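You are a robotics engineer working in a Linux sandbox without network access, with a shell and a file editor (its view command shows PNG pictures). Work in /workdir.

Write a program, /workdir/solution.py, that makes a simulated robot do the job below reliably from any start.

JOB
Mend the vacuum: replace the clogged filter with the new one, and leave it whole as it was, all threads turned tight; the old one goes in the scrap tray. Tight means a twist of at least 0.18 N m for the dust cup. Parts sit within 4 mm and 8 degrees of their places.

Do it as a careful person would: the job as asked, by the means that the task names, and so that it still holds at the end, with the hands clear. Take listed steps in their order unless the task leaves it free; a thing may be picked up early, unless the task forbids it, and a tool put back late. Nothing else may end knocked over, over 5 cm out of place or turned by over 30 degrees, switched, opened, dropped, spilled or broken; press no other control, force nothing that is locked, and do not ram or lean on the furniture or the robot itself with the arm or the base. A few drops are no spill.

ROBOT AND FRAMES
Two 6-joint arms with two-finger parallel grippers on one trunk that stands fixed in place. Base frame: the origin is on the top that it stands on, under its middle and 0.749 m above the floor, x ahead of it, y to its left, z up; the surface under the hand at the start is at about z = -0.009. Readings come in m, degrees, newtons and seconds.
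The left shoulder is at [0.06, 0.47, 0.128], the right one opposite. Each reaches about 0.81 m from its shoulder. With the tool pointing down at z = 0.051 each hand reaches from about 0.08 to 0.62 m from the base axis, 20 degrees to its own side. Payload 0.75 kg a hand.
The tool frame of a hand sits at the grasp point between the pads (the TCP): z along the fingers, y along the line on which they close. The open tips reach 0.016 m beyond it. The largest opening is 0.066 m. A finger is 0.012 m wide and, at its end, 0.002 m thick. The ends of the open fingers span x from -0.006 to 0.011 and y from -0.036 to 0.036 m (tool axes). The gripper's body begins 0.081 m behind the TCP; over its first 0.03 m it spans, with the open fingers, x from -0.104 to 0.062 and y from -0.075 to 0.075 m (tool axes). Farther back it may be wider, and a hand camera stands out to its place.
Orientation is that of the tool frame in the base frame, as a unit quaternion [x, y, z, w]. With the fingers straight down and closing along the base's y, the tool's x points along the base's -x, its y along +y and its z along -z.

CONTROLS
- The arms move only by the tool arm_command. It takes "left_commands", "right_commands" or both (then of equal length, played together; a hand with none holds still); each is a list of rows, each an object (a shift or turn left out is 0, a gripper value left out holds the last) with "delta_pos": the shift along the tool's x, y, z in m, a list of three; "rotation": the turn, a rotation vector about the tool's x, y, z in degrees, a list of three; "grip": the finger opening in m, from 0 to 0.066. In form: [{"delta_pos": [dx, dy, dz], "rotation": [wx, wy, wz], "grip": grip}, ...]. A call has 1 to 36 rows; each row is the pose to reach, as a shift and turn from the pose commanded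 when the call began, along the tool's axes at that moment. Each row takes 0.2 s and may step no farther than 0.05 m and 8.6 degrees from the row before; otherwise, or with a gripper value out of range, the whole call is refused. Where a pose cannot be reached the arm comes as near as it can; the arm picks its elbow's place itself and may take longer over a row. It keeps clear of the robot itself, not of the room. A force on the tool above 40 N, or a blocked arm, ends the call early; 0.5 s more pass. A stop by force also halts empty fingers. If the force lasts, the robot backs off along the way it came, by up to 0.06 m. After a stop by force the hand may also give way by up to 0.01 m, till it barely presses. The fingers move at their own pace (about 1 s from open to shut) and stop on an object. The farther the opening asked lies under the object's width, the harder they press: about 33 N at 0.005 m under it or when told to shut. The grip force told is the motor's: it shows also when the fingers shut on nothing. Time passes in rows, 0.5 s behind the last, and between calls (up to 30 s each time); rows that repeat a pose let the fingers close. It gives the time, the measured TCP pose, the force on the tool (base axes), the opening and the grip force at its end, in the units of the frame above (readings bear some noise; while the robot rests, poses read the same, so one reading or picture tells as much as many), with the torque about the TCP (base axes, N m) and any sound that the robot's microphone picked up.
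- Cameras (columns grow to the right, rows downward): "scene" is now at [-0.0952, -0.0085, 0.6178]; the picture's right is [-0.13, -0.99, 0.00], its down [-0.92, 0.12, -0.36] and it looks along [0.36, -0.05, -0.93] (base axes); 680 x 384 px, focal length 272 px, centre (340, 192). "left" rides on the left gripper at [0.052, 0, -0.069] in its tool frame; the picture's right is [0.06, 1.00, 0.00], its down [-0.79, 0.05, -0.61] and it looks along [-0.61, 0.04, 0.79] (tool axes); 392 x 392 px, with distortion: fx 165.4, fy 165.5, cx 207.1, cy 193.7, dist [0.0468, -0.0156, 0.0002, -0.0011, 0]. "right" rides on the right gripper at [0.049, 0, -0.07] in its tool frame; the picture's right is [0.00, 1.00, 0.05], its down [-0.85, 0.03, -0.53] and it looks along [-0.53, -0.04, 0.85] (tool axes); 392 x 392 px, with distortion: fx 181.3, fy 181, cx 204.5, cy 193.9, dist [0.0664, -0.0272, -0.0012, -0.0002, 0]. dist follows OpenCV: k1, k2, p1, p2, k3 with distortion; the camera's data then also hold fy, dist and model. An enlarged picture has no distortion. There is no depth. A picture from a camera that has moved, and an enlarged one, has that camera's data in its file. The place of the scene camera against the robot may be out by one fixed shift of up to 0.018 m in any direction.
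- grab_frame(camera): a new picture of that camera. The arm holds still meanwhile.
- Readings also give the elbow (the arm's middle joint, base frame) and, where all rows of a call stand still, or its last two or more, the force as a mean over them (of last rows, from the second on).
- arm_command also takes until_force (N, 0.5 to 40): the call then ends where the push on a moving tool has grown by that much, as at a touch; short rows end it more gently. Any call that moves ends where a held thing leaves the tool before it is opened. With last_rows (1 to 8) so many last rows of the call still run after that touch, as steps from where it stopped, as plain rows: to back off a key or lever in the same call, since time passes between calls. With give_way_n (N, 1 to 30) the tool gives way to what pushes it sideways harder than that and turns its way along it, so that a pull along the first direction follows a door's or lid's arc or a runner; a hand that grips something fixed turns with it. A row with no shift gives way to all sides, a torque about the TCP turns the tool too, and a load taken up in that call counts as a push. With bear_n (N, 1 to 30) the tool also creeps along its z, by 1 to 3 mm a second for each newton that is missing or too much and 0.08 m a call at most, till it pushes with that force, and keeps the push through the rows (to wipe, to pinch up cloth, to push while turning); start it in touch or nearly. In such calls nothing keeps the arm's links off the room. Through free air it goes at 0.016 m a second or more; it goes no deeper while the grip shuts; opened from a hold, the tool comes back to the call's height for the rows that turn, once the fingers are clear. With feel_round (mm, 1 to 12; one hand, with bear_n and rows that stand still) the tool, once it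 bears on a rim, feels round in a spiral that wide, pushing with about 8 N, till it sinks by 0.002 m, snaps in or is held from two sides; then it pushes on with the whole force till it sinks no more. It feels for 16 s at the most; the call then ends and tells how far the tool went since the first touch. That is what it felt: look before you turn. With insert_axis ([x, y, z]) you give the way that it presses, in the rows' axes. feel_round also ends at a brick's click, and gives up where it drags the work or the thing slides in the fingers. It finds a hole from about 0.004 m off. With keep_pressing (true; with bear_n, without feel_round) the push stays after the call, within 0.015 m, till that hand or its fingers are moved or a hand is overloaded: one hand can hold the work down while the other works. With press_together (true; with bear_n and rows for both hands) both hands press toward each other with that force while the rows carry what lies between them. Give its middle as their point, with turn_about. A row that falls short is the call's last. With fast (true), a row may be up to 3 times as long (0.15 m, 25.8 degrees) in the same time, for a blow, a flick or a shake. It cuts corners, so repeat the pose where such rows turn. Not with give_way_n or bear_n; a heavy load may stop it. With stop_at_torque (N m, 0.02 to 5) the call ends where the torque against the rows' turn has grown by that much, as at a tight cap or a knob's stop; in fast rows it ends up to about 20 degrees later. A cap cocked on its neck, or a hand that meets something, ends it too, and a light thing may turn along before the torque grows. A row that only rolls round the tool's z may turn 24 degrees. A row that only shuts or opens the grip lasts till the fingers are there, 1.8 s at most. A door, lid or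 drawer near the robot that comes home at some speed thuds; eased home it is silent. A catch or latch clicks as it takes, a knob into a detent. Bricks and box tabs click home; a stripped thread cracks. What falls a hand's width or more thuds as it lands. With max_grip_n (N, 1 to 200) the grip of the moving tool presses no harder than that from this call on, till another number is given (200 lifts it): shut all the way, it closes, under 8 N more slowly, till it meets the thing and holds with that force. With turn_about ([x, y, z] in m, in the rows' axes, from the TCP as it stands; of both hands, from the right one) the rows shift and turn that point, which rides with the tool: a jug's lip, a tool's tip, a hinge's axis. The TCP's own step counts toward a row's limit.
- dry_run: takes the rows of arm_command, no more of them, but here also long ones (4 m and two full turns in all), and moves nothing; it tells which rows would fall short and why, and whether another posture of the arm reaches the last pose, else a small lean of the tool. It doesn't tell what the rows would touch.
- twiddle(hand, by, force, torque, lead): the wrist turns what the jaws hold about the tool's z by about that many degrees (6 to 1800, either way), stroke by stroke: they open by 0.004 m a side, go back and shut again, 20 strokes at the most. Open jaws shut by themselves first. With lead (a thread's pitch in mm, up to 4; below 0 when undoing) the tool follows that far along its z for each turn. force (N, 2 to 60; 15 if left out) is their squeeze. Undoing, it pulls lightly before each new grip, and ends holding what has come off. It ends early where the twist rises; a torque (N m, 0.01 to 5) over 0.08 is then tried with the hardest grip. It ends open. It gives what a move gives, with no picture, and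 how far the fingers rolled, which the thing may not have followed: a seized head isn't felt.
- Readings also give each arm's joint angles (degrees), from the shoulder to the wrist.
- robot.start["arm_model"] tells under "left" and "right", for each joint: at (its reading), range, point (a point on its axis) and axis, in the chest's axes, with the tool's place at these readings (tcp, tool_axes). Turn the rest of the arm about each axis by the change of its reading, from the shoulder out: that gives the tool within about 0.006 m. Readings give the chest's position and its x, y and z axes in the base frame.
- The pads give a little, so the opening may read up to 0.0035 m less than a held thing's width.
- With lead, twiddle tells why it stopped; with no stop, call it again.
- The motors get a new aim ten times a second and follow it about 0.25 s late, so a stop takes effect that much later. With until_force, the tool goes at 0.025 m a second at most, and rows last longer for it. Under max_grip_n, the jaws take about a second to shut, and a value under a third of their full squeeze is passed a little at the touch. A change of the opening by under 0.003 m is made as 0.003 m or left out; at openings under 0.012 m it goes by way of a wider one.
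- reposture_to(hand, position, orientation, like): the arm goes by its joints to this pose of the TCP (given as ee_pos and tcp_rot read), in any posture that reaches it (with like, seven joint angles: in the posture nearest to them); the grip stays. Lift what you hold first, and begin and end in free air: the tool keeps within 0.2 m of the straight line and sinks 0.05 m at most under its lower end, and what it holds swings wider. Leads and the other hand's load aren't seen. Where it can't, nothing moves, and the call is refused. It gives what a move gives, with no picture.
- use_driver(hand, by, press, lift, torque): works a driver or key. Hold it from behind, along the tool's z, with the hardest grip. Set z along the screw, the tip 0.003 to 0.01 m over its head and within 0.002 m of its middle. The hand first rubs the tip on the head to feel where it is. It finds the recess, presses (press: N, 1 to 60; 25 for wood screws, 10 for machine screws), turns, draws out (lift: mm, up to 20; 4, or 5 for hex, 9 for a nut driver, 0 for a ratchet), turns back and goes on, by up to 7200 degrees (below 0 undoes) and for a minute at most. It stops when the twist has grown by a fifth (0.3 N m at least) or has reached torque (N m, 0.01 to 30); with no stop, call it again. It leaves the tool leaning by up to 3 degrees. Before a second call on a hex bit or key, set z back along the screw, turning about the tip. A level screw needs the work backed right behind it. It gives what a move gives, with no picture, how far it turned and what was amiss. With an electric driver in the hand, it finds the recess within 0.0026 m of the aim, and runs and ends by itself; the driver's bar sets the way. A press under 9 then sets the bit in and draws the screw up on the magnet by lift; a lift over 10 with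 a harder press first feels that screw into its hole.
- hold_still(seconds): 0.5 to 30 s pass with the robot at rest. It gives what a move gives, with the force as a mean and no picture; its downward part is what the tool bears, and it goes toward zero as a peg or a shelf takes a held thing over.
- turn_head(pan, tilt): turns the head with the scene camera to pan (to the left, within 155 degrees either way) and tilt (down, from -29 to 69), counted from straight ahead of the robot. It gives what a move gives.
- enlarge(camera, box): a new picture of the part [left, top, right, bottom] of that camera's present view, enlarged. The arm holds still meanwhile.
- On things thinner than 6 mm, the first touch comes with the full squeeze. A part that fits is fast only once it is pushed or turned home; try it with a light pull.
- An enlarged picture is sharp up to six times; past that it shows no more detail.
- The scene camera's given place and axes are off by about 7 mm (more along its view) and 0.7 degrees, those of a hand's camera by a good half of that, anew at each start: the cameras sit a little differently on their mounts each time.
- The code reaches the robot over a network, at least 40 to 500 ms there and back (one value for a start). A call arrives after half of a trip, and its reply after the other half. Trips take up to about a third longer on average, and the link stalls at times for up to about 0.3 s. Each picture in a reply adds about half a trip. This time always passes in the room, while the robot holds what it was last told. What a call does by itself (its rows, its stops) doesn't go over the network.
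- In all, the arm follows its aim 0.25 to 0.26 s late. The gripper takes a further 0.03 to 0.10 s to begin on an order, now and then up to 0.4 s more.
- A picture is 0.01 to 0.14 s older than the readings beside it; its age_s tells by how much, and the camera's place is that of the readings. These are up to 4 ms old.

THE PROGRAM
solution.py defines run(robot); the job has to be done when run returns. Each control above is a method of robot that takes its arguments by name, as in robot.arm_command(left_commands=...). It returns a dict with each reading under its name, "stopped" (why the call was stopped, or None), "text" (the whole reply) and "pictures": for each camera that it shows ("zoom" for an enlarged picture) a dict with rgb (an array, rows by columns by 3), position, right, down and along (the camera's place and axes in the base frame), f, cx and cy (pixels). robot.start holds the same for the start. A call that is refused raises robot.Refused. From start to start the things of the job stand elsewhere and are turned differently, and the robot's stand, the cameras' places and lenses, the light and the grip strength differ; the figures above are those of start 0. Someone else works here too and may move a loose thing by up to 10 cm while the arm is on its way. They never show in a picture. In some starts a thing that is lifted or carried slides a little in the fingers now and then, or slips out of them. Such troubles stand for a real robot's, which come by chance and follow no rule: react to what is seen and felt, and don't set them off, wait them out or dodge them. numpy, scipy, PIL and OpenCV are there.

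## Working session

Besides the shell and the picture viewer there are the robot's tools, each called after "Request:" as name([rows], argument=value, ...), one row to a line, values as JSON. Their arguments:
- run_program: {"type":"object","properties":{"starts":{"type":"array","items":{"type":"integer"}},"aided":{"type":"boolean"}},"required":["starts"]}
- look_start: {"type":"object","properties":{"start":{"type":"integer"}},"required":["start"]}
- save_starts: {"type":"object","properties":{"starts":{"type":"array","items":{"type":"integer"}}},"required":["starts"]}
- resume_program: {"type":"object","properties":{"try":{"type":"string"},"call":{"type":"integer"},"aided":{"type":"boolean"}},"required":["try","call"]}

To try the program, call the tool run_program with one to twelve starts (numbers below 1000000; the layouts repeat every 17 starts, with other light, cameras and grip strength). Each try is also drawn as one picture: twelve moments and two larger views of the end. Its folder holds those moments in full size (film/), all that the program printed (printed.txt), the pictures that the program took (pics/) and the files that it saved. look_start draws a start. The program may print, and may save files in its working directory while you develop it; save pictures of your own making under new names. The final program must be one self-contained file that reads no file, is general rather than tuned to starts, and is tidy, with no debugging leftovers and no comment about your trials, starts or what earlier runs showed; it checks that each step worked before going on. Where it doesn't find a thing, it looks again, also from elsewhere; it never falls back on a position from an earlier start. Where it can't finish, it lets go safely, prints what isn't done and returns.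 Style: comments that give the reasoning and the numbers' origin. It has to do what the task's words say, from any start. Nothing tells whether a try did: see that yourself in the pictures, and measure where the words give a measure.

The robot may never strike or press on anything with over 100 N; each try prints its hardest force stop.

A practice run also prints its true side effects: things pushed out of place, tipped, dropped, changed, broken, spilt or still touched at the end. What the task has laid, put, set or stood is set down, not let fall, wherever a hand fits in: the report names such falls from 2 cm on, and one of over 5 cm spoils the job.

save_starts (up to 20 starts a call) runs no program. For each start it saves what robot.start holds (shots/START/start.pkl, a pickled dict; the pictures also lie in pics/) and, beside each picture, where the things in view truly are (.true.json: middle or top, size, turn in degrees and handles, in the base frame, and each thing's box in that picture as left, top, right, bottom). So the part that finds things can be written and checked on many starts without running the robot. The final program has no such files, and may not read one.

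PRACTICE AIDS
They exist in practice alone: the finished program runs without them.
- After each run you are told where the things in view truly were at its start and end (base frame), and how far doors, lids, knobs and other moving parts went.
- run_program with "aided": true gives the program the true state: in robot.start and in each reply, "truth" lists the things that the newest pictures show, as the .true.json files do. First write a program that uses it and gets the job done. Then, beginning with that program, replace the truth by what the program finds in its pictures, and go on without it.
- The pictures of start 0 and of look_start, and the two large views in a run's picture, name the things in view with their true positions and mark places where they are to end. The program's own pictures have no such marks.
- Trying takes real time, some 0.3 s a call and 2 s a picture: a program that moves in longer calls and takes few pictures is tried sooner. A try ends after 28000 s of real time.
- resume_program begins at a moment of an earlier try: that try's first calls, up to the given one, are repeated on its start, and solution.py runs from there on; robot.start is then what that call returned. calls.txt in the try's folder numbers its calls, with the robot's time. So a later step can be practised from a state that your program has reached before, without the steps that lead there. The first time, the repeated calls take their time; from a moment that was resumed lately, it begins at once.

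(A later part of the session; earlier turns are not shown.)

```bash
cd /workdir && wc -l src/*.py && cat build.sh && cat src/a_geometry.py src/b_vision.py
```

```text
  113 src/a_geometry.py
  358 src/b_vision.py
  302 src/c_arm.py
  177 src/d_bench.py
  215 src/e_plan.py
  385 src/f_job.py
 1550 total
#!/bin/bash
# ./build.sh [dev [extra.py]]
cd /workdir
cat src/*.py > solution.py
if [ "$1" = dev ]; then cat $2 dev/spy.py >> solution.py; fi
python3 -c "import ast;ast.parse(open('solution.py').read())" && wc -l solution.py
"""Replace the clogged filter of a hand vacuum with a two-armed robot.

One hand (the holder) grips the vacuum's body from the side. The other (the
worker) comes from above: it unscrews the dust cup, lifts out the cage and the
clogged filter, fits the new filter, the cage and the cup, and screws the cup
tight. The old filter is then stood in the scrap tray.

All parts are solids of revolution, so they are located by fitting their
outlines to the edges in a picture. The arms are soft and their readings are
some millimetres and degrees off, so every grasp and every insertion is aimed
with that hand's own camera from close by.

Units are metres and degrees, in the base frame, unless a comment says otherwise.
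"""
from collections import namedtuple
from functools import cached_property

import cv2
import numpy as np
from scipy.spatial.transform import Rotation


class Trouble(Exception):
    """A step did not work."""


class Missing(Trouble):
    """A thing is not where it was: it has been moved or has left the fingers."""


# ---------------------------------------------------------------- geometry

AHEAD, LEFT, UP = np.eye(3)
FINGERS_DOWN = np.diag([-1.0, 1.0, -1.0])

# The arm's dimensions, taken from the joint axes in robot.start["arm_model"].
SHOULDER = {"left": np.array([0.06, 0.47, 0.128]), "right": np.array([0.06, -0.47, 0.128])}
UPPER_ARM, FOREARM, HAND = 0.30585, 0.3, 0.19975
ELBOW_CRANK = 11.228
JOINT_SIGNS = {"left": np.array([-1, 1, 1, -1, 1, -1]), "right": np.ones(6)}

# Where a part is: the middle of its lower end, and the direction to its top.
Pose = namedtuple("Pose", "foot axis")


def length(v):
    return np.linalg.norm(v, axis=-1)


def unit(v):
    return v / np.maximum(length(v), 1e-12)[..., None]


def angle_between(a, b):
    return np.degrees(np.arctan2(length(np.cross(a, b)), a @ b))


def about(axis, degrees):
    """Rotation matrix (or an array of them) about a unit axis."""
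    angle = np.radians(np.asarray(degrees, float))[..., None, None]
    skew = np.cross(np.eye(3), axis)
    return np.eye(3) + np.sin(angle) * skew + (1 - np.cos(angle)) * (skew @ skew)


def rotation_vector(frame):
    return np.degrees(Rotation.from_matrix(frame).as_rotvec())


def swing(a, b):
    """The smallest rotation that takes direction a to direction b."""
    return about(unit(np.cross(a, b)), angle_between(a, b))


def heading(v):
    return np.degrees(np.arctan2(v[..., 1], v[..., 0]))


def tool_frame(yaw, lean=0.0):
    """Fingers down and closing across the heading yaw, then leant to point along it."""
    return about(UP, yaw) @ about(LEFT, -np.asarray(lean)) @ FINGERS_DOWN


def linkage(side, q):
    """TCP, tool frame, wrist and elbow for joint angles q (or an array of them)."""
    q = np.moveaxis(q, -1, 0)
    waist = about(UP, q[0])
    elbow = SHOULDER[side] + UPPER_ARM * (waist @ about(LEFT, q[1] + ELBOW_CRANK))[..., 2]
    forearm = waist @ about(LEFT, q[1] + q[2])
    wrist = elbow + FOREARM * forearm[..., 2]
    frame = forearm @ about(UP, q[3]) @ about(LEFT, q[4]) @ about(UP, q[5])
    return wrist + HAND * frame[..., 2], frame, wrist, elbow


def joint_angles(side, tcp, frame):
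    """The inverse of linkage, with the elbow up and the forearm rolled by under 90 degrees."""
    wrist = tcp - HAND * frame[..., 2] - SHOULDER[side]
    span = np.clip(length(wrist), 0.02, UPPER_ARM + FOREARM - 1e-4)
    waist = heading(wrist)
    slope = np.degrees(np.arctan2(length(wrist[..., :2]), wrist[..., 2]))

    def corner(near, far):
        return np.degrees(np.arccos((near ** 2 + span ** 2 - far ** 2) / (2 * near * span)))

    shoulder = slope - corner(UPPER_ARM, FOREARM) - ELBOW_CRANK
    forearm = slope + corner(FOREARM, UPPER_ARM)
    rest = about(LEFT, -forearm) @ about(UP, -waist) @ frame
    roll = heading(rest[..., 2] * np.where(rest[..., :1, 2] < 0, -1, 1))
    rest = about(UP, -roll) @ rest
    pitch = np.degrees(np.arctan2(rest[..., 0, 2], rest[..., 2, 2]))
    twist = np.degrees(np.arctan2(rest[..., 1, 0], rest[..., 1, 1]))
    return np.stack([waist, shoulder, forearm - shoulder, roll, pitch, twist], -1)


# ---------------------------------------------------------------- the parts

class Shape:
    """A solid of revolution, in millimetres at its nominal size, z up from its foot.

    profile: (radius, z) along its outside.  rings: (radius, z) of circles that
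    show as edges.  walls: (radius, from z, to z) of cylinders whose silhouette
    shows.  paint: (colour, radius, z) of circles on its surface.
    """

    def __init__(self, profile, rings, walls, paint):
        self.profile, self.rings, self.walls, self.paint = profile, rings, walls, paint
        self.radius, self.height = np.max(profile, axis=0)

    def radius_at(self, z):
        radii, heights = np.transpose(self.profile)
        return np.interp(z, heights, radii, -np.inf, -np.inf)

    def under(self, top, z, loose=False):
        """This shape with another one seated at height z. A loose one may sit off centre, so it only hides."""
        heights = np.arange(0, z + top.height + 0.1, 0.5)
        profile = np.c_[np.maximum(self.radius_at(heights), top.radius_at(heights - z)), heights]
        if loose:
            return Shape(profile, self.rings, self.walls, self.paint)
        return Shape(profile, self.rings + [(r, h + z) for r, h in top.rings],
                     self.walls + [(r, a + z, b + z) for r, a, b in top.walls],
                     self.paint + [(colour, r, h + z) for colour, r, h in top.paint])


# Fitted to hand camera pictures from many sides. One scale factor for all of them is found at run time.
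BODY = Shape(profile=[(25, 0), (25.8, 1), (25.8, 79), (25, 80), (21.8, 80.1), (21.8, 92)],
             rings=[(25.7, 0.7), (25.5, 80), (21.8, 80.1), (21.8, 91.9), (16.2, 91.9)],
             walls=[(25.8, 4, 77)],
             paint=[("teal", 25.8, 50), ("teal", 25.8, 65)])
CUP = Shape(profile=[(25.3, 0), (25.3, 60), (25.8, 60.3), (25.8, 64), (7.4, 78), (7.4, 91), (9, 92), (9, 102)],
            rings=[(25.55, 0), (25.2, 14.7), (25.8, 60.3), (25.7, 64.1), (7.8, 77.9), (9.3, 101.3)],
            walls=[(25.7, 1, 14), (25.5, 16, 60), (7.5, 80, 88)],
            paint=[("grey", 17, 70.8), ("yellow", 3, 99)])
CAGE = Shape(profile=[(19.1, 0), (19.1, 40), (15, 42), (5, 43)],
             rings=[(18.95, 0), (19.1, 18.7), (19.1, 21.7), (19.1, 39.3)],
             walls=[(19, 2, 38)],
             paint=[])
FILTER = Shape(profile=[(16, 0), (16, 8), (15.4, 8.5), (15.4, 43.4), (13.9, 45)],
               rings=[(16, 0), (15.5, 41), (15.5, 43.4), (13.9, 45)],
               walls=[(16, 1, 8), (15.4, 12, 40)],
               paint=[("orange", 16, 4), ("grey", 6, 42)])
VACUUM = BODY.under(CUP, 80)


# ---------------------------------------------------------------- seeing

# A fitted pose, and the share of the outline that lies on edges of the picture.
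Fit = namedtuple("Fit", "pose support")


class View:
    """A picture without distortion, and the camera that took it."""

    def __init__(self, picture, eye, axes):
        self.rgb = np.asarray(picture["rgb"], np.float32)
        self.eye, self.axes = eye, axes
        self.focal = picture["f"]
        self.centre = np.array([picture["cx"], picture["cy"]]) - 0.5
        self.size = np.array(self.rgb.shape[1::-1])
        # The square root evens out the grain and brings out edges between dark things.
        self.tones = cv2.GaussianBlur(16 * np.sqrt(self.rgb + 8), (0, 0), 1.0)

    def pixel(self, points):
        local = (points - self.eye) @ self.axes.T
        return self.centre + self.focal * local[..., :2] / np.maximum(local[..., 2:], 1e-3)

    def on_level(self, pixels, z):
        """Where the rays through these pixels meet the level z."""
        rays = (pixels - self.centre) / self.focal @ self.axes[:2] + self.axes[2]
        return self.eye + rays * (z - self.eye[2]) / np.minimum(rays[..., 2:], -1e-3)

    def shows(self, pixels):
        return ((pixels > 3) & (pixels < self.size - 4)).all(-1)

    def pick(self, layer, points):
        """A layer's values where these points show, and 0 outside the picture."""
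        pixels = self.pixel(points)
        column, row = np.moveaxis(np.clip(np.rint(pixels), 0, self.size - 1).astype(int), -1, 0)
        return layer[row, column] * self.shows(pixels)

    def box(self, points, radius):
        """The square of the picture that holds balls round these points, for enlarging."""
        pixels = self.pixel(points)
        margins = self.focal * radius / np.maximum((points - self.eye) @ self.axes[2], 0.03)[:, None]
        low, high = (pixels - margins).min(0), (pixels + margins).max(0)
        half = min((high - low).max() / 2, self.size.min() / 2 - 1)
        middle = np.clip((low + high) / 2, half, self.size - 1 - half)
        return [int(edge) + int(2 * half) * far for far in (0, 1) for edge in middle - half]

    @cached_property
    def colours(self):
        """A mask for each colour; the limits are wide because light and colour cast vary."""
        hsv = cv2.cvtColor(cv2.GaussianBlur(self.rgb / 255, (0, 0), 0.8), cv2.COLOR_RGB2HSV)
        hue, saturation, value = np.moveaxis(hsv, 2, 0)
        masks = {name: (abs((hue - middle + 180) % 360 - 180) < width) & (saturation > least) & (value > 0.07)
                 for name, middle, width, least in (("teal", 183, 27, 0.4), ("yellow", 45, 27, 0.2),
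                                                    ("orange", 20, 28, 0.3), ("red", 0, 32, 0.33))}
        return masks | {"grey": saturation < 0.35}

    @cached_property
    def oddness(self):
        """How much each pixel differs from its wider surroundings (0..1)."""
        surroundings = cv2.medianBlur(np.minimum(self.tones, 255).astype(np.uint8), 61)
        power = length(self.tones - surroundings) ** 2
        return power / (power + 20 ** 2)

    @cached_property
    def grain(self):
        """Edge directions as complex numbers: twice the angle, and a size that levels off at 1."""
        dx, dy = (cv2.Sobel(self.tones, -1, *order) / 8 for order in ((1, 0), (0, 1)))
        power = (dx * dx + dy * dy).sum(2) + 6
        parts = np.dstack([(dx * dx - dy * dy).sum(2) / power, 2 * (dx * dy).sum(2) / power])
        return cv2.GaussianBlur(parts, (0, 0), 2) @ np.array([1, 1j], np.complex64)

    def trace(self, points, tangents):
        """Pixels of points on a curve, and the curve's normals in the picture."""
        pixels = self.pixel(points)
        along = unit(self.pixel(points + 1e-4 * tangents) - pixels)
        return pixels, along[..., ::-1] * [-1, 1]

    def nearest_edges(self, pixels, normals, reach):
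        """For each pixel, how far along its normal the likeliest edge lies, and a weight 0..1."""
        steps = np.arange(-reach - 2, reach + 3)
        lines = pixels[:, None] + normals[:, None] * steps[:, None]
        sideways = (normals[:, ::-1] * [1, -1])[:, None]
        tones = np.mean([sample(self.tones, lines + shift * sideways) for shift in (-3, -1.5, 0, 1.5, 3)], 0)
        slope = length(tones[:, 2:] - tones[:, :-2]) / 2
        before, here, after, steps = slope[:, :-2], slope[:, 1:-1], slope[:, 2:], steps[2:-2]
        peak = (here >= before) & (here >= after)
        merit = peak * here / (here + 4) * np.exp(-(steps / reach) ** 2)
        best = np.arange(len(pixels)), merit.argmax(1)
        before, here, after = before[best], here[best], after[best]
        fraction = np.clip(0.5 * (before - after) / np.minimum(before - 2 * here + after, -1e-6), -0.5, 0.5)
        return steps[best[1]] + fraction, peak[best] * here ** 2 / (here ** 2 + 4) * self.shows(pixels)


def camera_of(picture):
    """The given place of a picture's camera, and its axes (as rows) made square."""
    u, _, vt = np.linalg.svd(np.array([picture["right"], picture["down"], picture["along"]], float))
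    return np.array(picture["position"], float), u @ vt


def sample(image, pixels):
    """The image's values at a 2-D array of pixels."""
    return cv2.remap(image, pixels.astype(np.float32), None, cv2.INTER_LINEAR, borderMode=cv2.BORDER_REPLICATE)


def blobs(mask, least):
    """The pixels of each patch in a mask, the largest patch first."""
    _, labels, stats, _ = cv2.connectedComponentsWithStats(mask.astype(np.uint8))
    order = 1 + np.argsort(-stats[1:, cv2.CC_STAT_AREA])
    return [np.argwhere(labels == i)[:, ::-1].astype(float) for i in order if stats[i, cv2.CC_STAT_AREA] >= least]


def lattice(*ticks):
    return np.stack(np.meshgrid(*ticks, indexing="ij"), -1).reshape(-1, len(ticks))


def spread(reach, step):
    """Even steps to both sides of 0."""
    count = int(np.ceil(reach / step))
    return np.arange(-count, count + 1) * step


def edge_match(view, points, tangents, shifts):
    """For each shift of a curve, how well it runs along the picture's edges (-1..1)."""
    normals = view.trace(points, tangents)[1] @ [1, -1j]
    return (view.pick(view.grain, points + shifts[:, None]) * normals ** 2).real.mean(1)


def robust_step(slopes, gaps, weights, reach, stiffness, rest):
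    """Least squares for slopes @ step = gaps that ignores outliers and is drawn toward rest.

    Neighbouring samples of an edge share their errors, so ten count as one.
    """
    step = np.zeros(len(rest))
    noise = max(0.5, reach / 4)
    for slack in (2, 2, 1, 1, 1, 1):
        trust = weights / (1 + ((gaps - slopes @ step) / (slack * noise)) ** 2) ** 2 / (10 * noise ** 2)
        step = np.linalg.solve(slopes.T @ (slopes * trust[:, None]) + np.diag(stiffness),
                               slopes.T @ (trust * gaps) + stiffness * rest)
    return step, np.mean(weights * (abs(gaps - slopes @ step) < 1.2))


def straight_edges(segments, spacing):
    """Points and tangents along straight segments, short of their corners."""
    points, tangents = [], []
    for a, b in np.asarray(segments, float):
        count = int(length(b - a) / spacing)
        points += list(np.linspace(a, b, count + 2)[1:-1])
        tangents += [unit(b - a)] * count
    return np.array(points), np.array(tangents)


def true_camera(sights, reach, skew):
    """Correct a camera's given place and axes by known edges of the robot itself.

    sights: (view, points, tangents) for each picture, all from the same place.
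    The camera may be off by reach and by skew degrees. Gives eye, axes and support.
    """
    view, points, _ = sights[0]
    eye, axes = view.eye, view.axes

    def seen_as(points, error):
        return eye + Rotation.from_rotvec(error[3:]).apply(points - eye - error[:3])

    step = 3 * np.median((points - eye) @ axes[2]) / view.focal
    shifts = lattice(spread(reach, step), spread(reach, step), spread(reach * 0.6, 2 * step)) @ axes
    match = sum(edge_match(v, p, t, -shifts) for v, p, t in sights)
    error = np.r_[shifts[match.argmax()], 0, 0, 0]
    stiffness = np.repeat([reach, np.radians(skew)], 3) ** -2
    for window in (10, 7, 5, 4, 3, 3):
        slopes, edges = [], []
        for view, points, tangents in sights:
            pixels, normals = view.trace(seen_as(points, error), tangents)
            edges.append(view.nearest_edges(pixels, normals, window))
            nudged = [view.pixel(seen_as(points, error + 1e-5 * e)) for e in np.eye(6)]
            slopes.append(((nudged - pixels) * normals).sum(-1) / 1e-5)
        change, support = robust_step(np.hstack(slopes).T, *np.hstack(edges), window, stiffness, -error)
        error = error + change
    return eye + error[:3], axes @ Rotation.from_rotvec(error[3:]).as_matrix(), support


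class Part:
    """A shape at its true size, with the means to find it in a picture."""

    def __init__(self, name, shape, grasp_mm, seat_mm=0):
        self.name, self.shape, self.grasp_mm, self.seat_mm = name, shape, grasp_mm, seat_mm
        self.scale = 1.0
        self.pose = None  # on the table; None while it is held, built in or lost

    @property
    def mm(self):
        return self.scale * 1e-3

    @property
    def radius(self):
        return self.shape.radius * self.mm

    @property
    def height(self):
        return self.shape.height * self.mm

    @property
    def hover(self):
        """The TCP's height over the foot at which the fingertips pass 18 mm over the top."""
        return self.height + 0.034

    def grasp_point(self, pose):
        return pose.foot + pose.axis * self.grasp_mm * self.mm

    def hides(self, pose, eye, points, swell=-0.3):
        """Which points lie behind this part, swollen by so many millimetres."""
        steps = np.geomspace(1.5, 250, 70)[:, None]
        rays = ((points - pose.foot) / self.mm)[:, None] + unit(eye - points)[:, None] * steps
        z = rays @ pose.axis
        return (length(rays - z[..., None] * pose.axis) < self.shape.radius_at(z) + swell).any(1)

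    def curve(self, pose, eye, marks):
        """Points and tangents of marks: rows of radius, z, angle from the eye's side, silhouette side."""
        radius, z, angle, edge = marks.T[..., None]
        toward = np.cross(np.cross(pose.axis, eye - pose.foot), pose.axis)
        grazing = np.arccos(np.minimum(radius * self.mm / (length(toward)[..., None] + 1e-9), 1))
        angle = angle + edge * grazing
        near, across = unit(toward), np.cross(pose.axis, unit(toward))
        points = pose.foot + self.mm * (z * pose.axis + radius * (np.cos(angle) * near + np.sin(angle) * across))
        return points, np.where(edge != 0, edge * pose.axis, np.cos(angle) * across - np.sin(angle) * near)

    def outline(self, view, pose, screens=(), count=300):
        """Marks, evenly spaced in the picture, on the edges that neither the part nor the screens hide.

        A screen is a thing that can tell what it hides, with its pose.
        """
        marks = [(r, z, angle, 0) for r, z in self.shape.rings
                 for angle in np.linspace(-np.pi, np.pi, int(2 * np.pi * r), endpoint=False)]
        marks += [(r, z, 0, edge) for r, low, high in self.shape.walls for edge in (-1, 1) for z in range(low, high)]
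        marks = np.array(marks)
        points, tangents = self.curve(pose, view.eye, marks)
        spans = length(view.pixel(points + 1e-4 * tangents) - view.pixel(points)) * view.shows(view.pixel(points))
        picked = np.diff(np.floor(1.5 * count * np.cumsum(spans) / (spans.sum() + 1e-9)), prepend=0) > 0
        marks, points = marks[picked], points[picked]
        seen = ~self.hides(pose, view.eye, points)
        for screen, screen_pose in screens:
            seen &= ~screen.hides(screen_pose, view.eye, points, swell=0.7)
        return marks[seen]

    def search(self, view, pose, reach, depth, screens=()):
        """The shift of a pose that matches best: by reach across the line of sight, by depth along it."""
        marks = self.outline(view, pose, screens, count=120)
        if len(marks) < 10:
            return Fit(pose, -1.0)
        points, tangents = self.curve(pose, view.eye, marks)
        sight = points.mean(0) - view.eye
        step = max(2.5 * (sight @ view.axes[2]) / view.focal, reach / 25)
        across = unit(np.cross(sight, view.axes[1]))
        shifts = lattice(spread(reach, step), spread(reach, step), spread(depth, 0.03 * length(sight)))
        shifts = shifts @ [across, np.cross(unit(sight), across), unit(sight)]
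        colour = self.colour_match(view, pose.foot + shifts, pose.axis)
        shifts = shifts[colour >= 0.5 * colour.max()]
        match = edge_match(view, points, tangents, shifts)
        return Fit(Pose(pose.foot + shifts[match.argmax()], pose.axis), match.max())

    def refine(self, view, pose, tilt, slack, screens=(), windows=(10, 7, 5, 4, 3, 3, 2)):
        """Pull the outline onto the edges; tilt and slack say how far off the pose may be."""
        across = unit(np.cross(pose.axis, view.eye - pose.foot))
        sideways = np.array([across, np.cross(pose.axis, across)])

        def moved(change):
            axis = unit(pose.axis + change[3:] @ sideways)
            return Pose(pose.foot + change[:3] + (pose.axis - axis) * self.height / 2, axis)

        change = np.zeros(5)
        stiffness = np.array([slack] * 3 + [np.radians(tilt)] * 2) ** -2
        for window in windows:
            marks = self.outline(view, moved(change), screens)
            if len(marks) < 20:
                return Fit(pose, 0.0)
            pixels, normals = view.trace(*self.curve(moved(change), view.eye, marks))
            nudged = [view.pixel(self.curve(moved(change + 1e-5 * e), view.eye, marks)[0]) for e in np.eye(5)]
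            slopes = ((nudged - pixels) * normals).sum(-1).T / 1e-5
            step, support = robust_step(slopes, *view.nearest_edges(pixels, normals, window), window,
                                        stiffness, -change)
            change = change + step
        return Fit(moved(change), support)

    def best_fit(self, view, seeds, reach, tilt, depth, screens):
        """The best fit near any of the seed poses, or None if the part is not there."""
        guesses = sorted((self.search(view, seed, reach, depth, screens) for seed in seeds),
                         key=lambda guess: -guess.support)
        fit = max((self.refine(view, guess.pose, tilt, max(reach, depth), screens) for guess in guesses[:4]),
                  key=lambda fit: fit.support)
        return fit if fit.support > 0.45 else None

    def locate(self, view, pose, reach, tilt, depth=None, screens=()):
        """The part's fit near a pose that may be off by reach, tilt and depth, or None if it is not there."""
        across = unit(np.cross(pose.axis, view.eye - pose.foot))
        step = 0.007 / self.height  # radians; what is left between such steps, refine takes up
        leans = lattice(*[spread(max(np.radians(tilt) - step / 2, 0), step)] * 2)
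        seeds = [Pose(self.grasp_point(pose) - axis * self.grasp_mm * self.mm, axis)
                 for axis in unit(pose.axis + leans @ [across, np.cross(pose.axis, across)])]
        return self.best_fit(view, seeds, reach, tilt, reach if depth is None else depth, screens)

    def colour_match(self, view, feet, axis):
        """For each of these places, the share of right colour, of the colour that does worst."""
        shares = [np.ones(len(feet))]
        for colour in {entry[0] for entry in self.shape.paint}:
            marks = np.array([(r, z, angle, 0) for name, r, z in self.shape.paint if name == colour
                              for angle in np.linspace(-0.9, 0.9, 5)])
            points, _ = self.curve(Pose(feet[:, None], axis), view.eye, marks)
            shares.append(view.pick(view.colours[colour], points).mean(1))
        return np.min(shares, 0)
```

```bash
cd /workdir && cat src/c_arm.py src/d_bench.py
```

```text
# ---------------------------------------------------------------- the arms

WIDE_OPEN = 0.066
FINGERTIP = 0.016  # beyond the TCP
TABLE = -0.006  # first guess at the table's level; the hands measure it

# Friction makes each joint stand still until its command leads it by this much:
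# first row when it is to turn down, second row when up. At the shoulder the lead
# grows with the weight's lever. Measured by moving the joints to and fro.
LEAD = np.array([[-0.14, 0, -0.85, -0.2, -0.25, -0.15], [0.14, 0, 0.05, 0.2, 0.2, 0.15]])
LEAD_PER_METRE = np.array([[0, -5.1, 0, 0, 0, 0], [0, -0.3, 0, 0, 0, 0]])

# Three straight edges of a finger, in the tool frame with y counted from the pad:
# its tip, its inner far edge and its outer near edge. Fitted to hand camera pictures.
FINGER_EDGES = 1e-3 * np.array([[(8.5, -0.1, 16.6), (-1.5, -0.1, 16.6)],
                                [(-1.5, -0.1, 16.6), (-14.9, 3.64, -20.4)],
                                [(8.5, 1.69, 16.6), (12.4, 10.69, -3.4)]])

# Balls (x, y, z, radius) that cover a finger, and the rail, camera, bracket and wrist of a hand.
FINGER_BALLS = np.array([(0.003, 0.002, 0.008, 0.008), (0.001, 0.006, -0.012, 0.014), (-0.002, 0.012, -0.045, 0.023)])
HAND_BALLS = np.array([(0, y, -0.097, 0.028) for y in (-0.055, -0.02, 0.02, 0.055)]
                      + [(0.048, 0, -0.078, 0.025), (-0.083, 0, -0.115, 0.028), (-0.045, 0, -0.13, 0.03),
                         (0, 0, -0.14, 0.04), (0, 0, -0.2, 0.045)])


class Link:
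    """The robot's controls, and the latest readings that they gave."""

    def __init__(self, robot):
        self.robot = robot
        self.note(robot.start)

    def note(self, reply):
        self.readings = reply
        self.poses = {side: (np.array(reply[side + "_ee_pos"], float),
                             Rotation.from_quat(reply[side + "_tcp_rot"]).as_matrix()) for side in SHOULDER}

    def call(self, control, **arguments):
        try:
            reply = getattr(self.robot, control)(**arguments)
        except self.robot.Refused as refusal:
            raise Trouble(f"{control} was refused: {refusal}") from refusal
        if "left_ee_pos" in reply:
            self.note(reply)
        return reply


def eased(rows):
    """Fractions of a move that starts and ends gently and is nowhere faster than 1 / rows."""
    t = np.linspace(0, 1, int(1.5 * rows) + 4)[1:]
    return t * t * (3 - 2 * t)


class Arm:
    """One arm with its camera. Its poses are corrected for the tilt that its readings miss."""

    def __init__(self, link, side):
        self.link, self.side = link, side
        self.aim = self.joints()  # the joint angles that are commanded now
        self.tilt = np.eye(3)  # from the read tool frame to the true one, in axes that turn with the waist
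        self.doubt = 6.0  # degrees by which that tilt may be off
        self.table = TABLE
        self.load = None  # the part in the fingers
        self.hold = None  # its pose in the tool frame
        picture = link.robot.start["pictures"][side]
        (eye, axes), (tcp, frame) = camera_of(picture), link.poses[side]
        self.mount = View(picture, (eye - tcp) @ frame, axes @ frame)  # the camera as given, in the tool frame
        self.eye, self.axes = self.mount.eye, self.mount.axes  # and as calibrated

    def reading(self, name):
        return self.link.readings[f"{self.side}_{name}"]

    def bearing(self, point):
        return heading(point - SHOULDER[self.side])

    def tilt_at(self, tcp):
        return about(UP, self.bearing(tcp)) @ self.tilt @ about(UP, -self.bearing(tcp))

    def pose(self):
        tcp, frame = self.link.poses[self.side]
        return tcp, self.tilt_at(tcp) @ frame

    def joints(self):
        return joint_angles(self.side, *self.link.poses[self.side])

    def joints_for(self, tcp, frame):
        return joint_angles(self.side, tcp, np.swapaxes(self.tilt_at(tcp), -1, -2) @ frame)

    def balls(self, q, opening):
        """Centres and radii of balls that cover hand and forearm, for each row of joint angles."""
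        tcp, frame, wrist, elbow = linkage(self.side, q)
        finger = FINGER_BALLS + [0, opening / 2, 0, 0]
        balls = np.vstack([finger, finger * [1, -1, 1, 1], HAND_BALLS])
        forearm = wrist[:, None] + np.linspace(0.15, 1, 7)[:, None] * (elbow - wrist)[:, None]
        centres = tcp[:, None] + balls[:, :3] @ np.swapaxes(frame, 1, 2)
        return np.concatenate([centres, forearm], 1), np.r_[balls[:, 3], np.full(7, 0.035)]

    # Moving

    def line(self, start, end, pace=0.025, turn=7.5):
        """Joint angles along a straight move, by at most pace and turn a row."""
        twist = rotation_vector(start[1].T @ end[1])
        t = eased(max(length(end[0] - start[0]) / pace, length(twist) / turn))
        return self.joints_for(start[0] + t[:, None] * (end[0] - start[0]),
                               start[1] @ about(unit(twist), t * length(twist)))

    def send(self, aims, **options):
        """Command these joint angles one after another. Gives why the arm stopped early, or None."""
        for first in range(0, len(aims), 36):
            tcp, frame = linkage(self.side, self.aim)[:2]
            batch = np.array(aims[first:first + 36])
            rows = [{"delta_pos": ((p - tcp) @ frame).round(7).tolist(),
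                     "rotation": rotation_vector(frame.T @ f).round(5).tolist()}
                    for p, f in zip(*linkage(self.side, batch)[:2])]
            reply = self.link.call("arm_command", **{self.side + "_commands": rows}, **options)
            self.aim = batch[-1]
            if reply["stopped"] or "out of reach" in reply["text"]:
                self.aim = self.joints()
                return reply["stopped"] or "out of reach"
        return None

    def leads(self, q):
        tcp, _, wrist, _ = linkage(self.side, q)
        return LEAD + LEAD_PER_METRE * length((0.75 * wrist + 0.25 * tcp - SHOULDER[self.side])[:2])

    def leading(self, path):
        """Commands that lead a path by just what each joint needs to follow it."""
        lead, aims = self.aim - self.joints(), []
        for before, q in zip([self.joints(), *path], path):
            down, up = self.leads(q)
            lead = lead + (np.where(q > before, up, down) - lead) * np.minimum(abs(q - before) / 0.06, 1)
            aims.append(q + lead)
        return aims + aims[-1:]

    def follow(self, path):
        stopped = self.send(self.leading(path))
        if stopped:
            self.relax()
        if self.load and self.reading("width") < 1.5 * self.load.radius:
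            raise Missing(f"the {self.load.name} slipped out of the fingers")
        if stopped:
            raise Trouble(f"the {self.side} arm was stopped: {stopped}")

    def go(self, tcp, frame, pace=0.02):
        self.follow(self.line(self.pose(), (tcp, frame), pace))

    def shift(self, way, pace=0.02):
        tcp, frame = self.pose()
        self.go(tcp + way, frame, pace)

    def settle(self, tcp, frame, within=0.001):
        """Go to a pose in free air, then swing the wrist, which sticks least, to take out the miss."""
        for _ in range(2):
            if length(tcp - self.pose()[0]) > 0.0025 or length(rotation_vector(frame.T @ self.pose()[1])) > 1:
                self.go(tcp, frame, pace=0.012)
        for _ in range(6):
            along = self.pose()[1][:, 2]
            needed = np.degrees(np.cross(along, tcp - self.pose()[0]) / HAND)
            if length(needed) < np.degrees(within / HAND):
                return
            _, aimed, wrist, _ = linkage(self.side, self.aim)
            aimed = about(unit(needed), min(length(needed) + 0.05, 0.8)) @ aimed
            self.send([joint_angles(self.side, wrist + HAND * aimed[:, 2], aimed)] * 2)

    def reposture(self, tcp, frame):
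        """Go by the joints, which can pass the wrist's straight position."""
        aim = self.joints_for(tcp, frame)
        aim += self.leads(aim).mean(0)
        tcp, frame = linkage(self.side, aim)[:2]
        reply = self.link.call("reposture_to", hand=self.side, position=tcp.tolist(),
                               orientation=Rotation.from_matrix(frame).as_quat().tolist(),
                               like=np.insert(aim * JOINT_SIGNS[self.side], 2, 0).tolist())
        self.aim = aim
        if reply["stopped"]:
            self.aim = self.joints()
            raise Trouble(f"the {self.side} arm was stopped: {reply['stopped']}")

    def relax(self):
        """Command the present pose, so that no joint pulls and the command is known exactly."""
        self.reposture(*self.pose())

    def press_down(self, most):
        """Sink in small steps until the arm stays behind its command. False if it met nothing.

        The arm gives about 1 mm for 3 N, so it ends up pressing with some 5 to 10 N.
        """
        step = 0.0025
        tcp, frame = self.pose()
        self.go(tcp - UP * step, frame)
        lead = self.aim - self.joints_for(tcp - UP * step, frame)
        for depth in np.arange(2 * step, most + 2 * step, step):
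            before = self.pose()[0][2]
            if self.send([self.joints_for(tcp - UP * depth, frame) + lead]):
                self.relax()
                return True
            now = self.pose()[0][2]
            if before - now < 0.5 * step and now > tcp[2] - depth + 0.0015:
                return True
        return False

    def grip(self, opening):
        self.link.call("arm_command", **{self.side + "_commands": [{"grip": float(opening)}]})

    # Carrying

    def carry(self, part, pose):
        tcp, frame = self.pose()
        self.load, self.hold = part, Pose((pose.foot - tcp) @ frame, pose.axis @ frame)

    def load_pose(self):
        tcp, frame = self.pose()
        return Pose(tcp + frame @ self.hold.foot, frame @ self.hold.axis)

    def pose_to_put(self, goal, frame):
        """The hand's pose, turned as little as can be from frame, that puts the load at goal."""
        frame = swing(frame @ self.hold.axis, goal.axis) @ frame
        return goal.foot - frame @ self.hold.foot, frame

    # Looking

    def look(self, points, radius):
        """An enlarged view round some points. A picture lags the readings, so the arm must be at rest."""
        for _ in range(4):
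            tcp, frame = self.pose()
            box = self.mount.box((points - tcp) @ frame + self.mount.eye - self.eye, radius)
            picture = self.link.call("enlarge", camera=self.side, box=box)["pictures"]["zoom"]
            eye, axes = camera_of(picture)
            frame = axes.T @ self.mount.axes
            self.link.poses[self.side] = eye - frame @ self.mount.eye, frame
            if length(self.pose()[0] - tcp) < 0.0004:
                break
        tcp, frame = self.pose()
        return View(picture, tcp + frame @ self.eye, self.axes @ frame.T)

    def hides(self, pose, eye, points, swell):
        """Which points lie behind the fingers, taken as pyramids with the slopes of FINGER_EDGES."""
        eye, points = (eye - pose[0]) @ pose[1], (points - pose[0]) @ pose[1]
        back = np.geomspace(0.001, 0.065, 30)
        along = (FINGERTIP + 0.002 - back - eye[2]) / np.maximum(points[:, 2:] - eye[2], 1e-3)
        x, y, _ = np.moveaxis(eye + along[..., None] * (points - eye)[:, None], 2, 0)
        y, swell = abs(y) - self.reading("width") / 2, swell * 1e-3
        inside = (x > -0.0015 - 0.36 * back - swell) & (x < 0.0085 + 0.2 * back + swell)
        inside &= (y > -swell) & (y < 0.002 + 0.45 * back + swell)
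        return (inside & (along < 0.9)).any(1)

    def calibrate(self):
        """Find where the camera truly sits from the fingers, seen at two openings."""
        sights = []
        for opening in (0.03, WIDE_OPEN):
            self.grip(opening)
            view = self.look([self.pose()[0]], 0.055)
            view.eye, view.axes = self.mount.eye, self.mount.axes
            finger = FINGER_EDGES + LEFT * self.reading("width") / 2
            sights.append((view, *straight_edges(np.vstack([finger, finger * [1, -1, 1]]), 0.0015)))
        eye, axes, support = true_camera(sights, reach=0.012, skew=0.3)
        if support > 0.7:
            self.eye, self.axes = eye, axes
        return support > 0.7

    def plumb(self, view, pose):
        """Take a part that stands on the table as a plumb line: right the hand's frame, the view and the pose."""
        tcp, turn = self.pose()[0], swing(pose.axis, UP)
        self.tilt = about(UP, -self.bearing(tcp)) @ turn @ about(UP, self.bearing(tcp)) @ self.tilt
        view.eye, view.axes = tcp + turn @ (view.eye - tcp), view.axes @ turn.T
        foot = tcp + turn @ (pose.foot - tcp)
        self.table, self.doubt = foot[2], 1.0
        return Pose(foot, UP)

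    def fingers(self):
        """The fingers as a screen that hides things from the hand's camera."""
        return [(self, self.pose())]

    def sight(self, part, reach):
        """Find a part that stands on the table within reach of where it is thought to be."""
        foot = part.pose.foot
        view = self.look([foot, foot + UP * part.height], part.radius + reach + 0.004)
        fit = part.locate(view, part.pose, reach, self.doubt, min(reach, 0.015), self.fingers())
        if not fit or fit.support < 0.65:
            fit = part.locate(view, part.pose, reach, 6, min(reach, 0.015), self.fingers())
        if not fit or abs(fit.pose.foot[2] - foot[2]) > 0.022:
            part.pose = None
            raise Missing(f"the {part.name} is not where it was")
        part.pose = self.plumb(view, fit.pose)
        return view

    def sight_load(self, *also):
        """See how the load sits in the fingers: it may have slid down or swung about the pads."""
        part, pose, (tcp, frame) = self.load, self.load_pose(), self.pose()
        view = self.look([pose.foot - UP * 0.02, tcp, *also], part.radius + 0.012)
        fit = part.refine(view, pose, 0.5, 0.001, self.fingers(), windows=(6, 4, 3, 3, 2))
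        for enough, swings in ((0.7, spread(7, 7)), (0.5, spread(70, 7))):
            if fit.support < enough:
                seeds = [Pose(tcp + turn @ (pose.foot - UP * slide - tcp), turn @ pose.axis)
                         for slide in np.arange(0, 0.03, 0.005) for turn in about(frame[:, 1], swings)]
                moved = part.best_fit(view, seeds, reach=0.006, tilt=4, depth=0.003, screens=self.fingers())
                fit = moved if moved and moved.support > fit.support + 0.1 else fit
        if fit.support < 0.45:
            raise Trouble(f"the {part.name} cannot be made out in the fingers")
        self.carry(part, fit.pose)
        return view


# ---------------------------------------------------------------- the bench

# The robot's own feet, measured in scene pictures: the outline of the left arm's
# base plate, and the top of the camera mast, which leans back from the origin.
PLATE_CORNERS = np.array([(0.17, 0.578, 0), (0.17, 0.359, 0), (-0.155, 0.359, 0), (-0.155, 0.578, 0), (-0.05, 0.578, 0)])
MAST_TOP = np.array([-0.16, 0, 0.6])
MAST_BALLS = np.array([(*t * MAST_TOP, 0.025) for t in np.linspace(0, 1, 21)])
TRAY_RIM, TRAY_FLOOR = 0.027, 0.004

# An upright block: its middle, its turn, half its size, a margin rounded onto that, and its top.
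Block = namedtuple("Block", "middle yaw half margin top")
ROBOT_BLOCKS = [Block(np.zeros(3), 0, (0, 0), 0.055, 0.025)] + [
    Block(np.array([x, y, 0]), 0, half, margin, top) for y in (-0.47, 0.47) for x, half, margin, top in (
        (0.008, (0.163, 0.11), 0, 0.002), (0.06, (0, 0), 0.1, 0.012), (-0.04, (0.1, 0.06), 0, 0.075),
        (0.06, (0, 0), 0.075, 0.085), (0.06, (0, 0), 0.06, 0.165))]


def distance_to_block(points, block):
    outside = np.maximum(abs(((points - block.middle) @ about(UP, block.yaw))[..., :2]) - block.half, 0)
    beside, above = length(outside) - block.margin, points[..., 2] - block.top
    return np.hypot(np.maximum(beside, 0), np.maximum(above, 0)) + np.minimum(np.maximum(beside, above), 0)


def balls_of(part, pose):
    """Balls (x, y, z, radius) that roughly cover a part."""
    z = np.linspace(8, part.shape.height - 8, int(part.shape.height / 14))
    return np.c_[pose.foot + part.mm * z[:, None] * pose.axis, part.mm * part.shape.radius_at(z)]


def tray_in(view, allowed):
    """The scrap tray as a block: a red patch of its size (about 0.125 by 0.095 m), or None."""
    red = cv2.morphologyEx(view.colours["red"].astype(np.uint8), cv2.MORPH_OPEN, np.ones((3, 3)))
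    for patch in blobs(red, 100)[:5]:
        rim = view.on_level(patch, TABLE + TRAY_RIM)
        (x, y), size, yaw = cv2.minAreaRect(rim[:, :2].astype(np.float32) * 1000)
        middle = np.array([x / 1000, y / 1000, TABLE])
        if 80 < min(size) < 135 and 110 < max(size) < 165 and allowed(middle):
            return Block(middle, yaw, np.array(size) / 2000, 0, TABLE + TRAY_RIM)
    return None


class Bench:
    """What the head camera shows of the table, and what the arms have to keep clear of."""

    def __init__(self, link):
        self.link = link
        self.view = None
        self.outline = None  # corners of the table top
        self.fixtures = []  # the leaflet and the wall
        self.tray = None
        self.parts = []  # those with a pose stand or lie on the table

    def overview(self):
        picture = self.link.call("grab_frame", camera="scene")["pictures"]["scene"]
        self.view = View(picture, *((self.view.eye, self.view.axes) if self.view else camera_of(picture)))
        return self.view

    def enlarged(self, box):
        picture = self.link.call("enlarge", camera="scene", box=box)["pictures"]["zoom"]
        return View(picture, self.view.eye, self.view.axes)

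    def look(self, points, radius):
        return self.enlarged(self.view.box(np.array(points), radius))

    def survey(self):
        """Calibrate the head camera by the base plates, then map the table and what is fixed on it."""
        self.view = None
        view = self.overview()
        edges = np.stack([PLATE_CORNERS[:-1], PLATE_CORNERS[1:]], 1)
        eye, axes, support = true_camera([(view, *straight_edges(np.vstack([edges, edges * [1, -1, 1]]), 0.008))],
                                         reach=0.035, skew=0.7)
        if support > 0.5:
            view.eye, view.axes = eye, axes
        bare = self.table_mask()
        pieces = [piece for piece in blobs(bare, 500) if length(view.on_level(piece, TABLE)).min() < 0.6]
        if not pieces:
            raise Trouble("the table top cannot be made out")
        self.outline = cv2.convexHull(view.on_level(np.vstack(pieces), TABLE)[:, :2].astype(np.float32))[:, 0]
        self.fixtures = self.leaflet_and_wall(bare) or self.fixtures

    def table_mask(self):
        """Pixels with the tint of the top that the mast stands on; the grey base plates give the white balance."""
        view = self.view
        logs = np.log(cv2.GaussianBlur(view.rgb, (0, 0), 1.0) + 4)
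        tint = (logs[..., 0] - logs[..., 1]) + 1j * (logs[..., 2] - logs[..., 1])

        def typical(points):
            tints = view.pick(tint, points)
            return np.median(tints.real) + 1j * np.median(tints.imag)

        grey = typical(lattice(spread(0.13, 0.01), (-0.42, -0.38, 0.38, 0.42), [0]))
        table = typical(lattice(spread(0.1, 0.01) + 0.03, spread(0.22, 0.01), [TABLE]))
        likeness = (tint - grey) / (table - grey)
        mask = (likeness.real > 0.55) & (abs(likeness.imag) < 0.45 * likeness.real)
        return cv2.morphologyEx(mask.astype(np.uint8), cv2.MORPH_OPEN, np.ones((5, 5)))

    def leaflet_and_wall(self, bare):
        """Blocks for the leaflet and for the wall that it stands in front of.

        The leaflet is a white board 0.4 m wide that rises 0.26 m at about 63 degrees,
        on a stand 0.19 m deep. It is where such a board would look white, with table round it.
        """
        view = self.view
        tone = view.rgb.min(2)
        white = np.where(bare, -1, tone > 1.1 * np.median(tone[bare > 0])).astype(np.float32)
        for centre in np.linspace(0, 0.7, 60)[:, None] * MAST_TOP:
            size = 0.04 * view.focal / ((centre - view.eye) @ view.axes[2])
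            cv2.circle(white, view.pixel(centre).astype(int).tolist(), int(size), 0, -1)
        board = np.vstack([lattice([0.008, 0.03, 0.12], np.linspace(-0.185, 0.185, 10)),
                           lattice([0.015, 0.045, 0.06, 0.08], [-0.19, 0.19])])
        board = np.c_[0.51 * board[:, 0], board[:, ::-1]]
        around = np.vstack([lattice([-0.01], np.linspace(-0.2, 0.2, 12), [0]), board[-8:] * [1, 1.16, 1]])
        places = lattice(np.arange(-0.4, 0.8, 0.008), spread(0.8, 0.008), [TABLE])
        border = cv2.dilate(1 - bare, np.ones((5, 5)))
        places = places[(self.inside(places) > 0.03) & (view.pick(border, places) > 0)]
        best, yaw, middle = 0.7, None, None
        for turn in range(0, 360, 3):
            # The table ends at the wall, about 0.25 m behind the board's lower edge.
            back = about(UP, turn)[:, 0]
            tried = places[(self.outline @ back[:2]).max() - places @ back < 0.4][:, None]
            scores = (view.pick(white, tried + board @ about(UP, -turn)).mean(1)
                      - view.pick(white, tried + around @ about(UP, -turn)).mean(1))
            if scores.max(initial=0) > best:
                best, yaw, middle = scores.max(), turn, tried[scores.argmax(), 0]
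        if yaw is None:
            return []
        back = about(UP, yaw)[:, 0]
        steps = [Block(middle + back * (0.1 + 0.48 * (top - 0.03)), yaw, (0.1, 0.215), 0, TABLE + top)
                 for top in np.arange(0.03, 0.28, 0.03)]
        return steps + [Block(middle + back * 1.2, yaw, (0.5, 2), 0.5, 2)]

    def inside(self, points):
        """How far points lie inside the table's edge."""
        inward = unit(np.roll(self.outline, -1, 0) - self.outline)[:, ::-1] * [-1, 1]
        return (points[..., :2] @ inward.T - (self.outline * inward).sum(1)).min(-1)

    def distance(self, points, skip=(), balls=()):
        """From points to the nearest obstacle, leaving out the things in skip and adding balls."""
        blocks = ROBOT_BLOCKS + self.fixtures + ([self.tray] if self.tray and "tray" not in skip else [])
        balls = np.vstack([MAST_BALLS, *balls, *(balls_of(p, p.pose) for p in self.parts if p.pose and p not in skip)])
        squares = (points ** 2).sum(-1)[..., None] - 2 * points @ balls[:, :3].T + (balls[:, :3] ** 2).sum(1)
        to_balls = (np.sqrt(abs(squares)) - balls[:, 3]).min(-1)
        return np.min([to_balls] + [distance_to_block(points, block) for block in blocks], 0)

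    def places(self, step, margin):
        """A grid of places on the table, at least margin from its edge and from what is fixed."""
        grid = lattice(np.arange(-0.3, 0.8, step), spread(0.8, step), [TABLE])
        grid = grid[self.inside(grid) > margin]
        return grid[self.distance(grid, skip=self.parts) > margin]

    def hints(self, part, view):
        """Places where something of the part's size stands out from the table, the likeliest first."""
        feet = self.places(0.004, 0.006)
        middles = feet + UP * min(part.height / 2, 0.05)
        circle = about(UP, np.arange(0, 360, 30))[..., 0] * part.radius
        inner, outer = (view.pick(view.oddness, middles[:, None] + size * circle).mean(1) for size in (0.5, 2.2))
        merits = inner - outer + part.colour_match(view, feet, UP)
        feet, middles, merits = (values[merits > 0.2] for values in (feet, middles, merits))
        # Known things stand out too, so what lies in line with them comes last.
        sight = middles[:, None] + unit(view.eye - middles)[:, None] * np.arange(-0.03, 0.3, 0.01)[:, None]
        merits[self.distance(sight, skip=[part]).min(1, initial=1) < 0.008] *= 0.3
        for _ in range(6):
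            if merits.any():
                foot = feet[merits.argmax()]
                merits[length(feet - foot) < 0.035] = 0
                yield foot

    def find(self, part, view, look):
        """Check the hints of a part in a view by a close look at each. Gives that close view and the pose, or None."""
        for foot in self.hints(part, view):
            close = look([foot, foot + UP * part.height], part.radius + 0.025)
            fit = part.locate(close, Pose(foot, UP), reach=0.025, tilt=1, depth=0.08 * length(foot - close.eye))
            if fit and fit.support > 0.6 and part.colour_match(close, fit.pose.foot[None], fit.pose.axis)[0] > 0.3:
                return close, fit.pose
        return None
```

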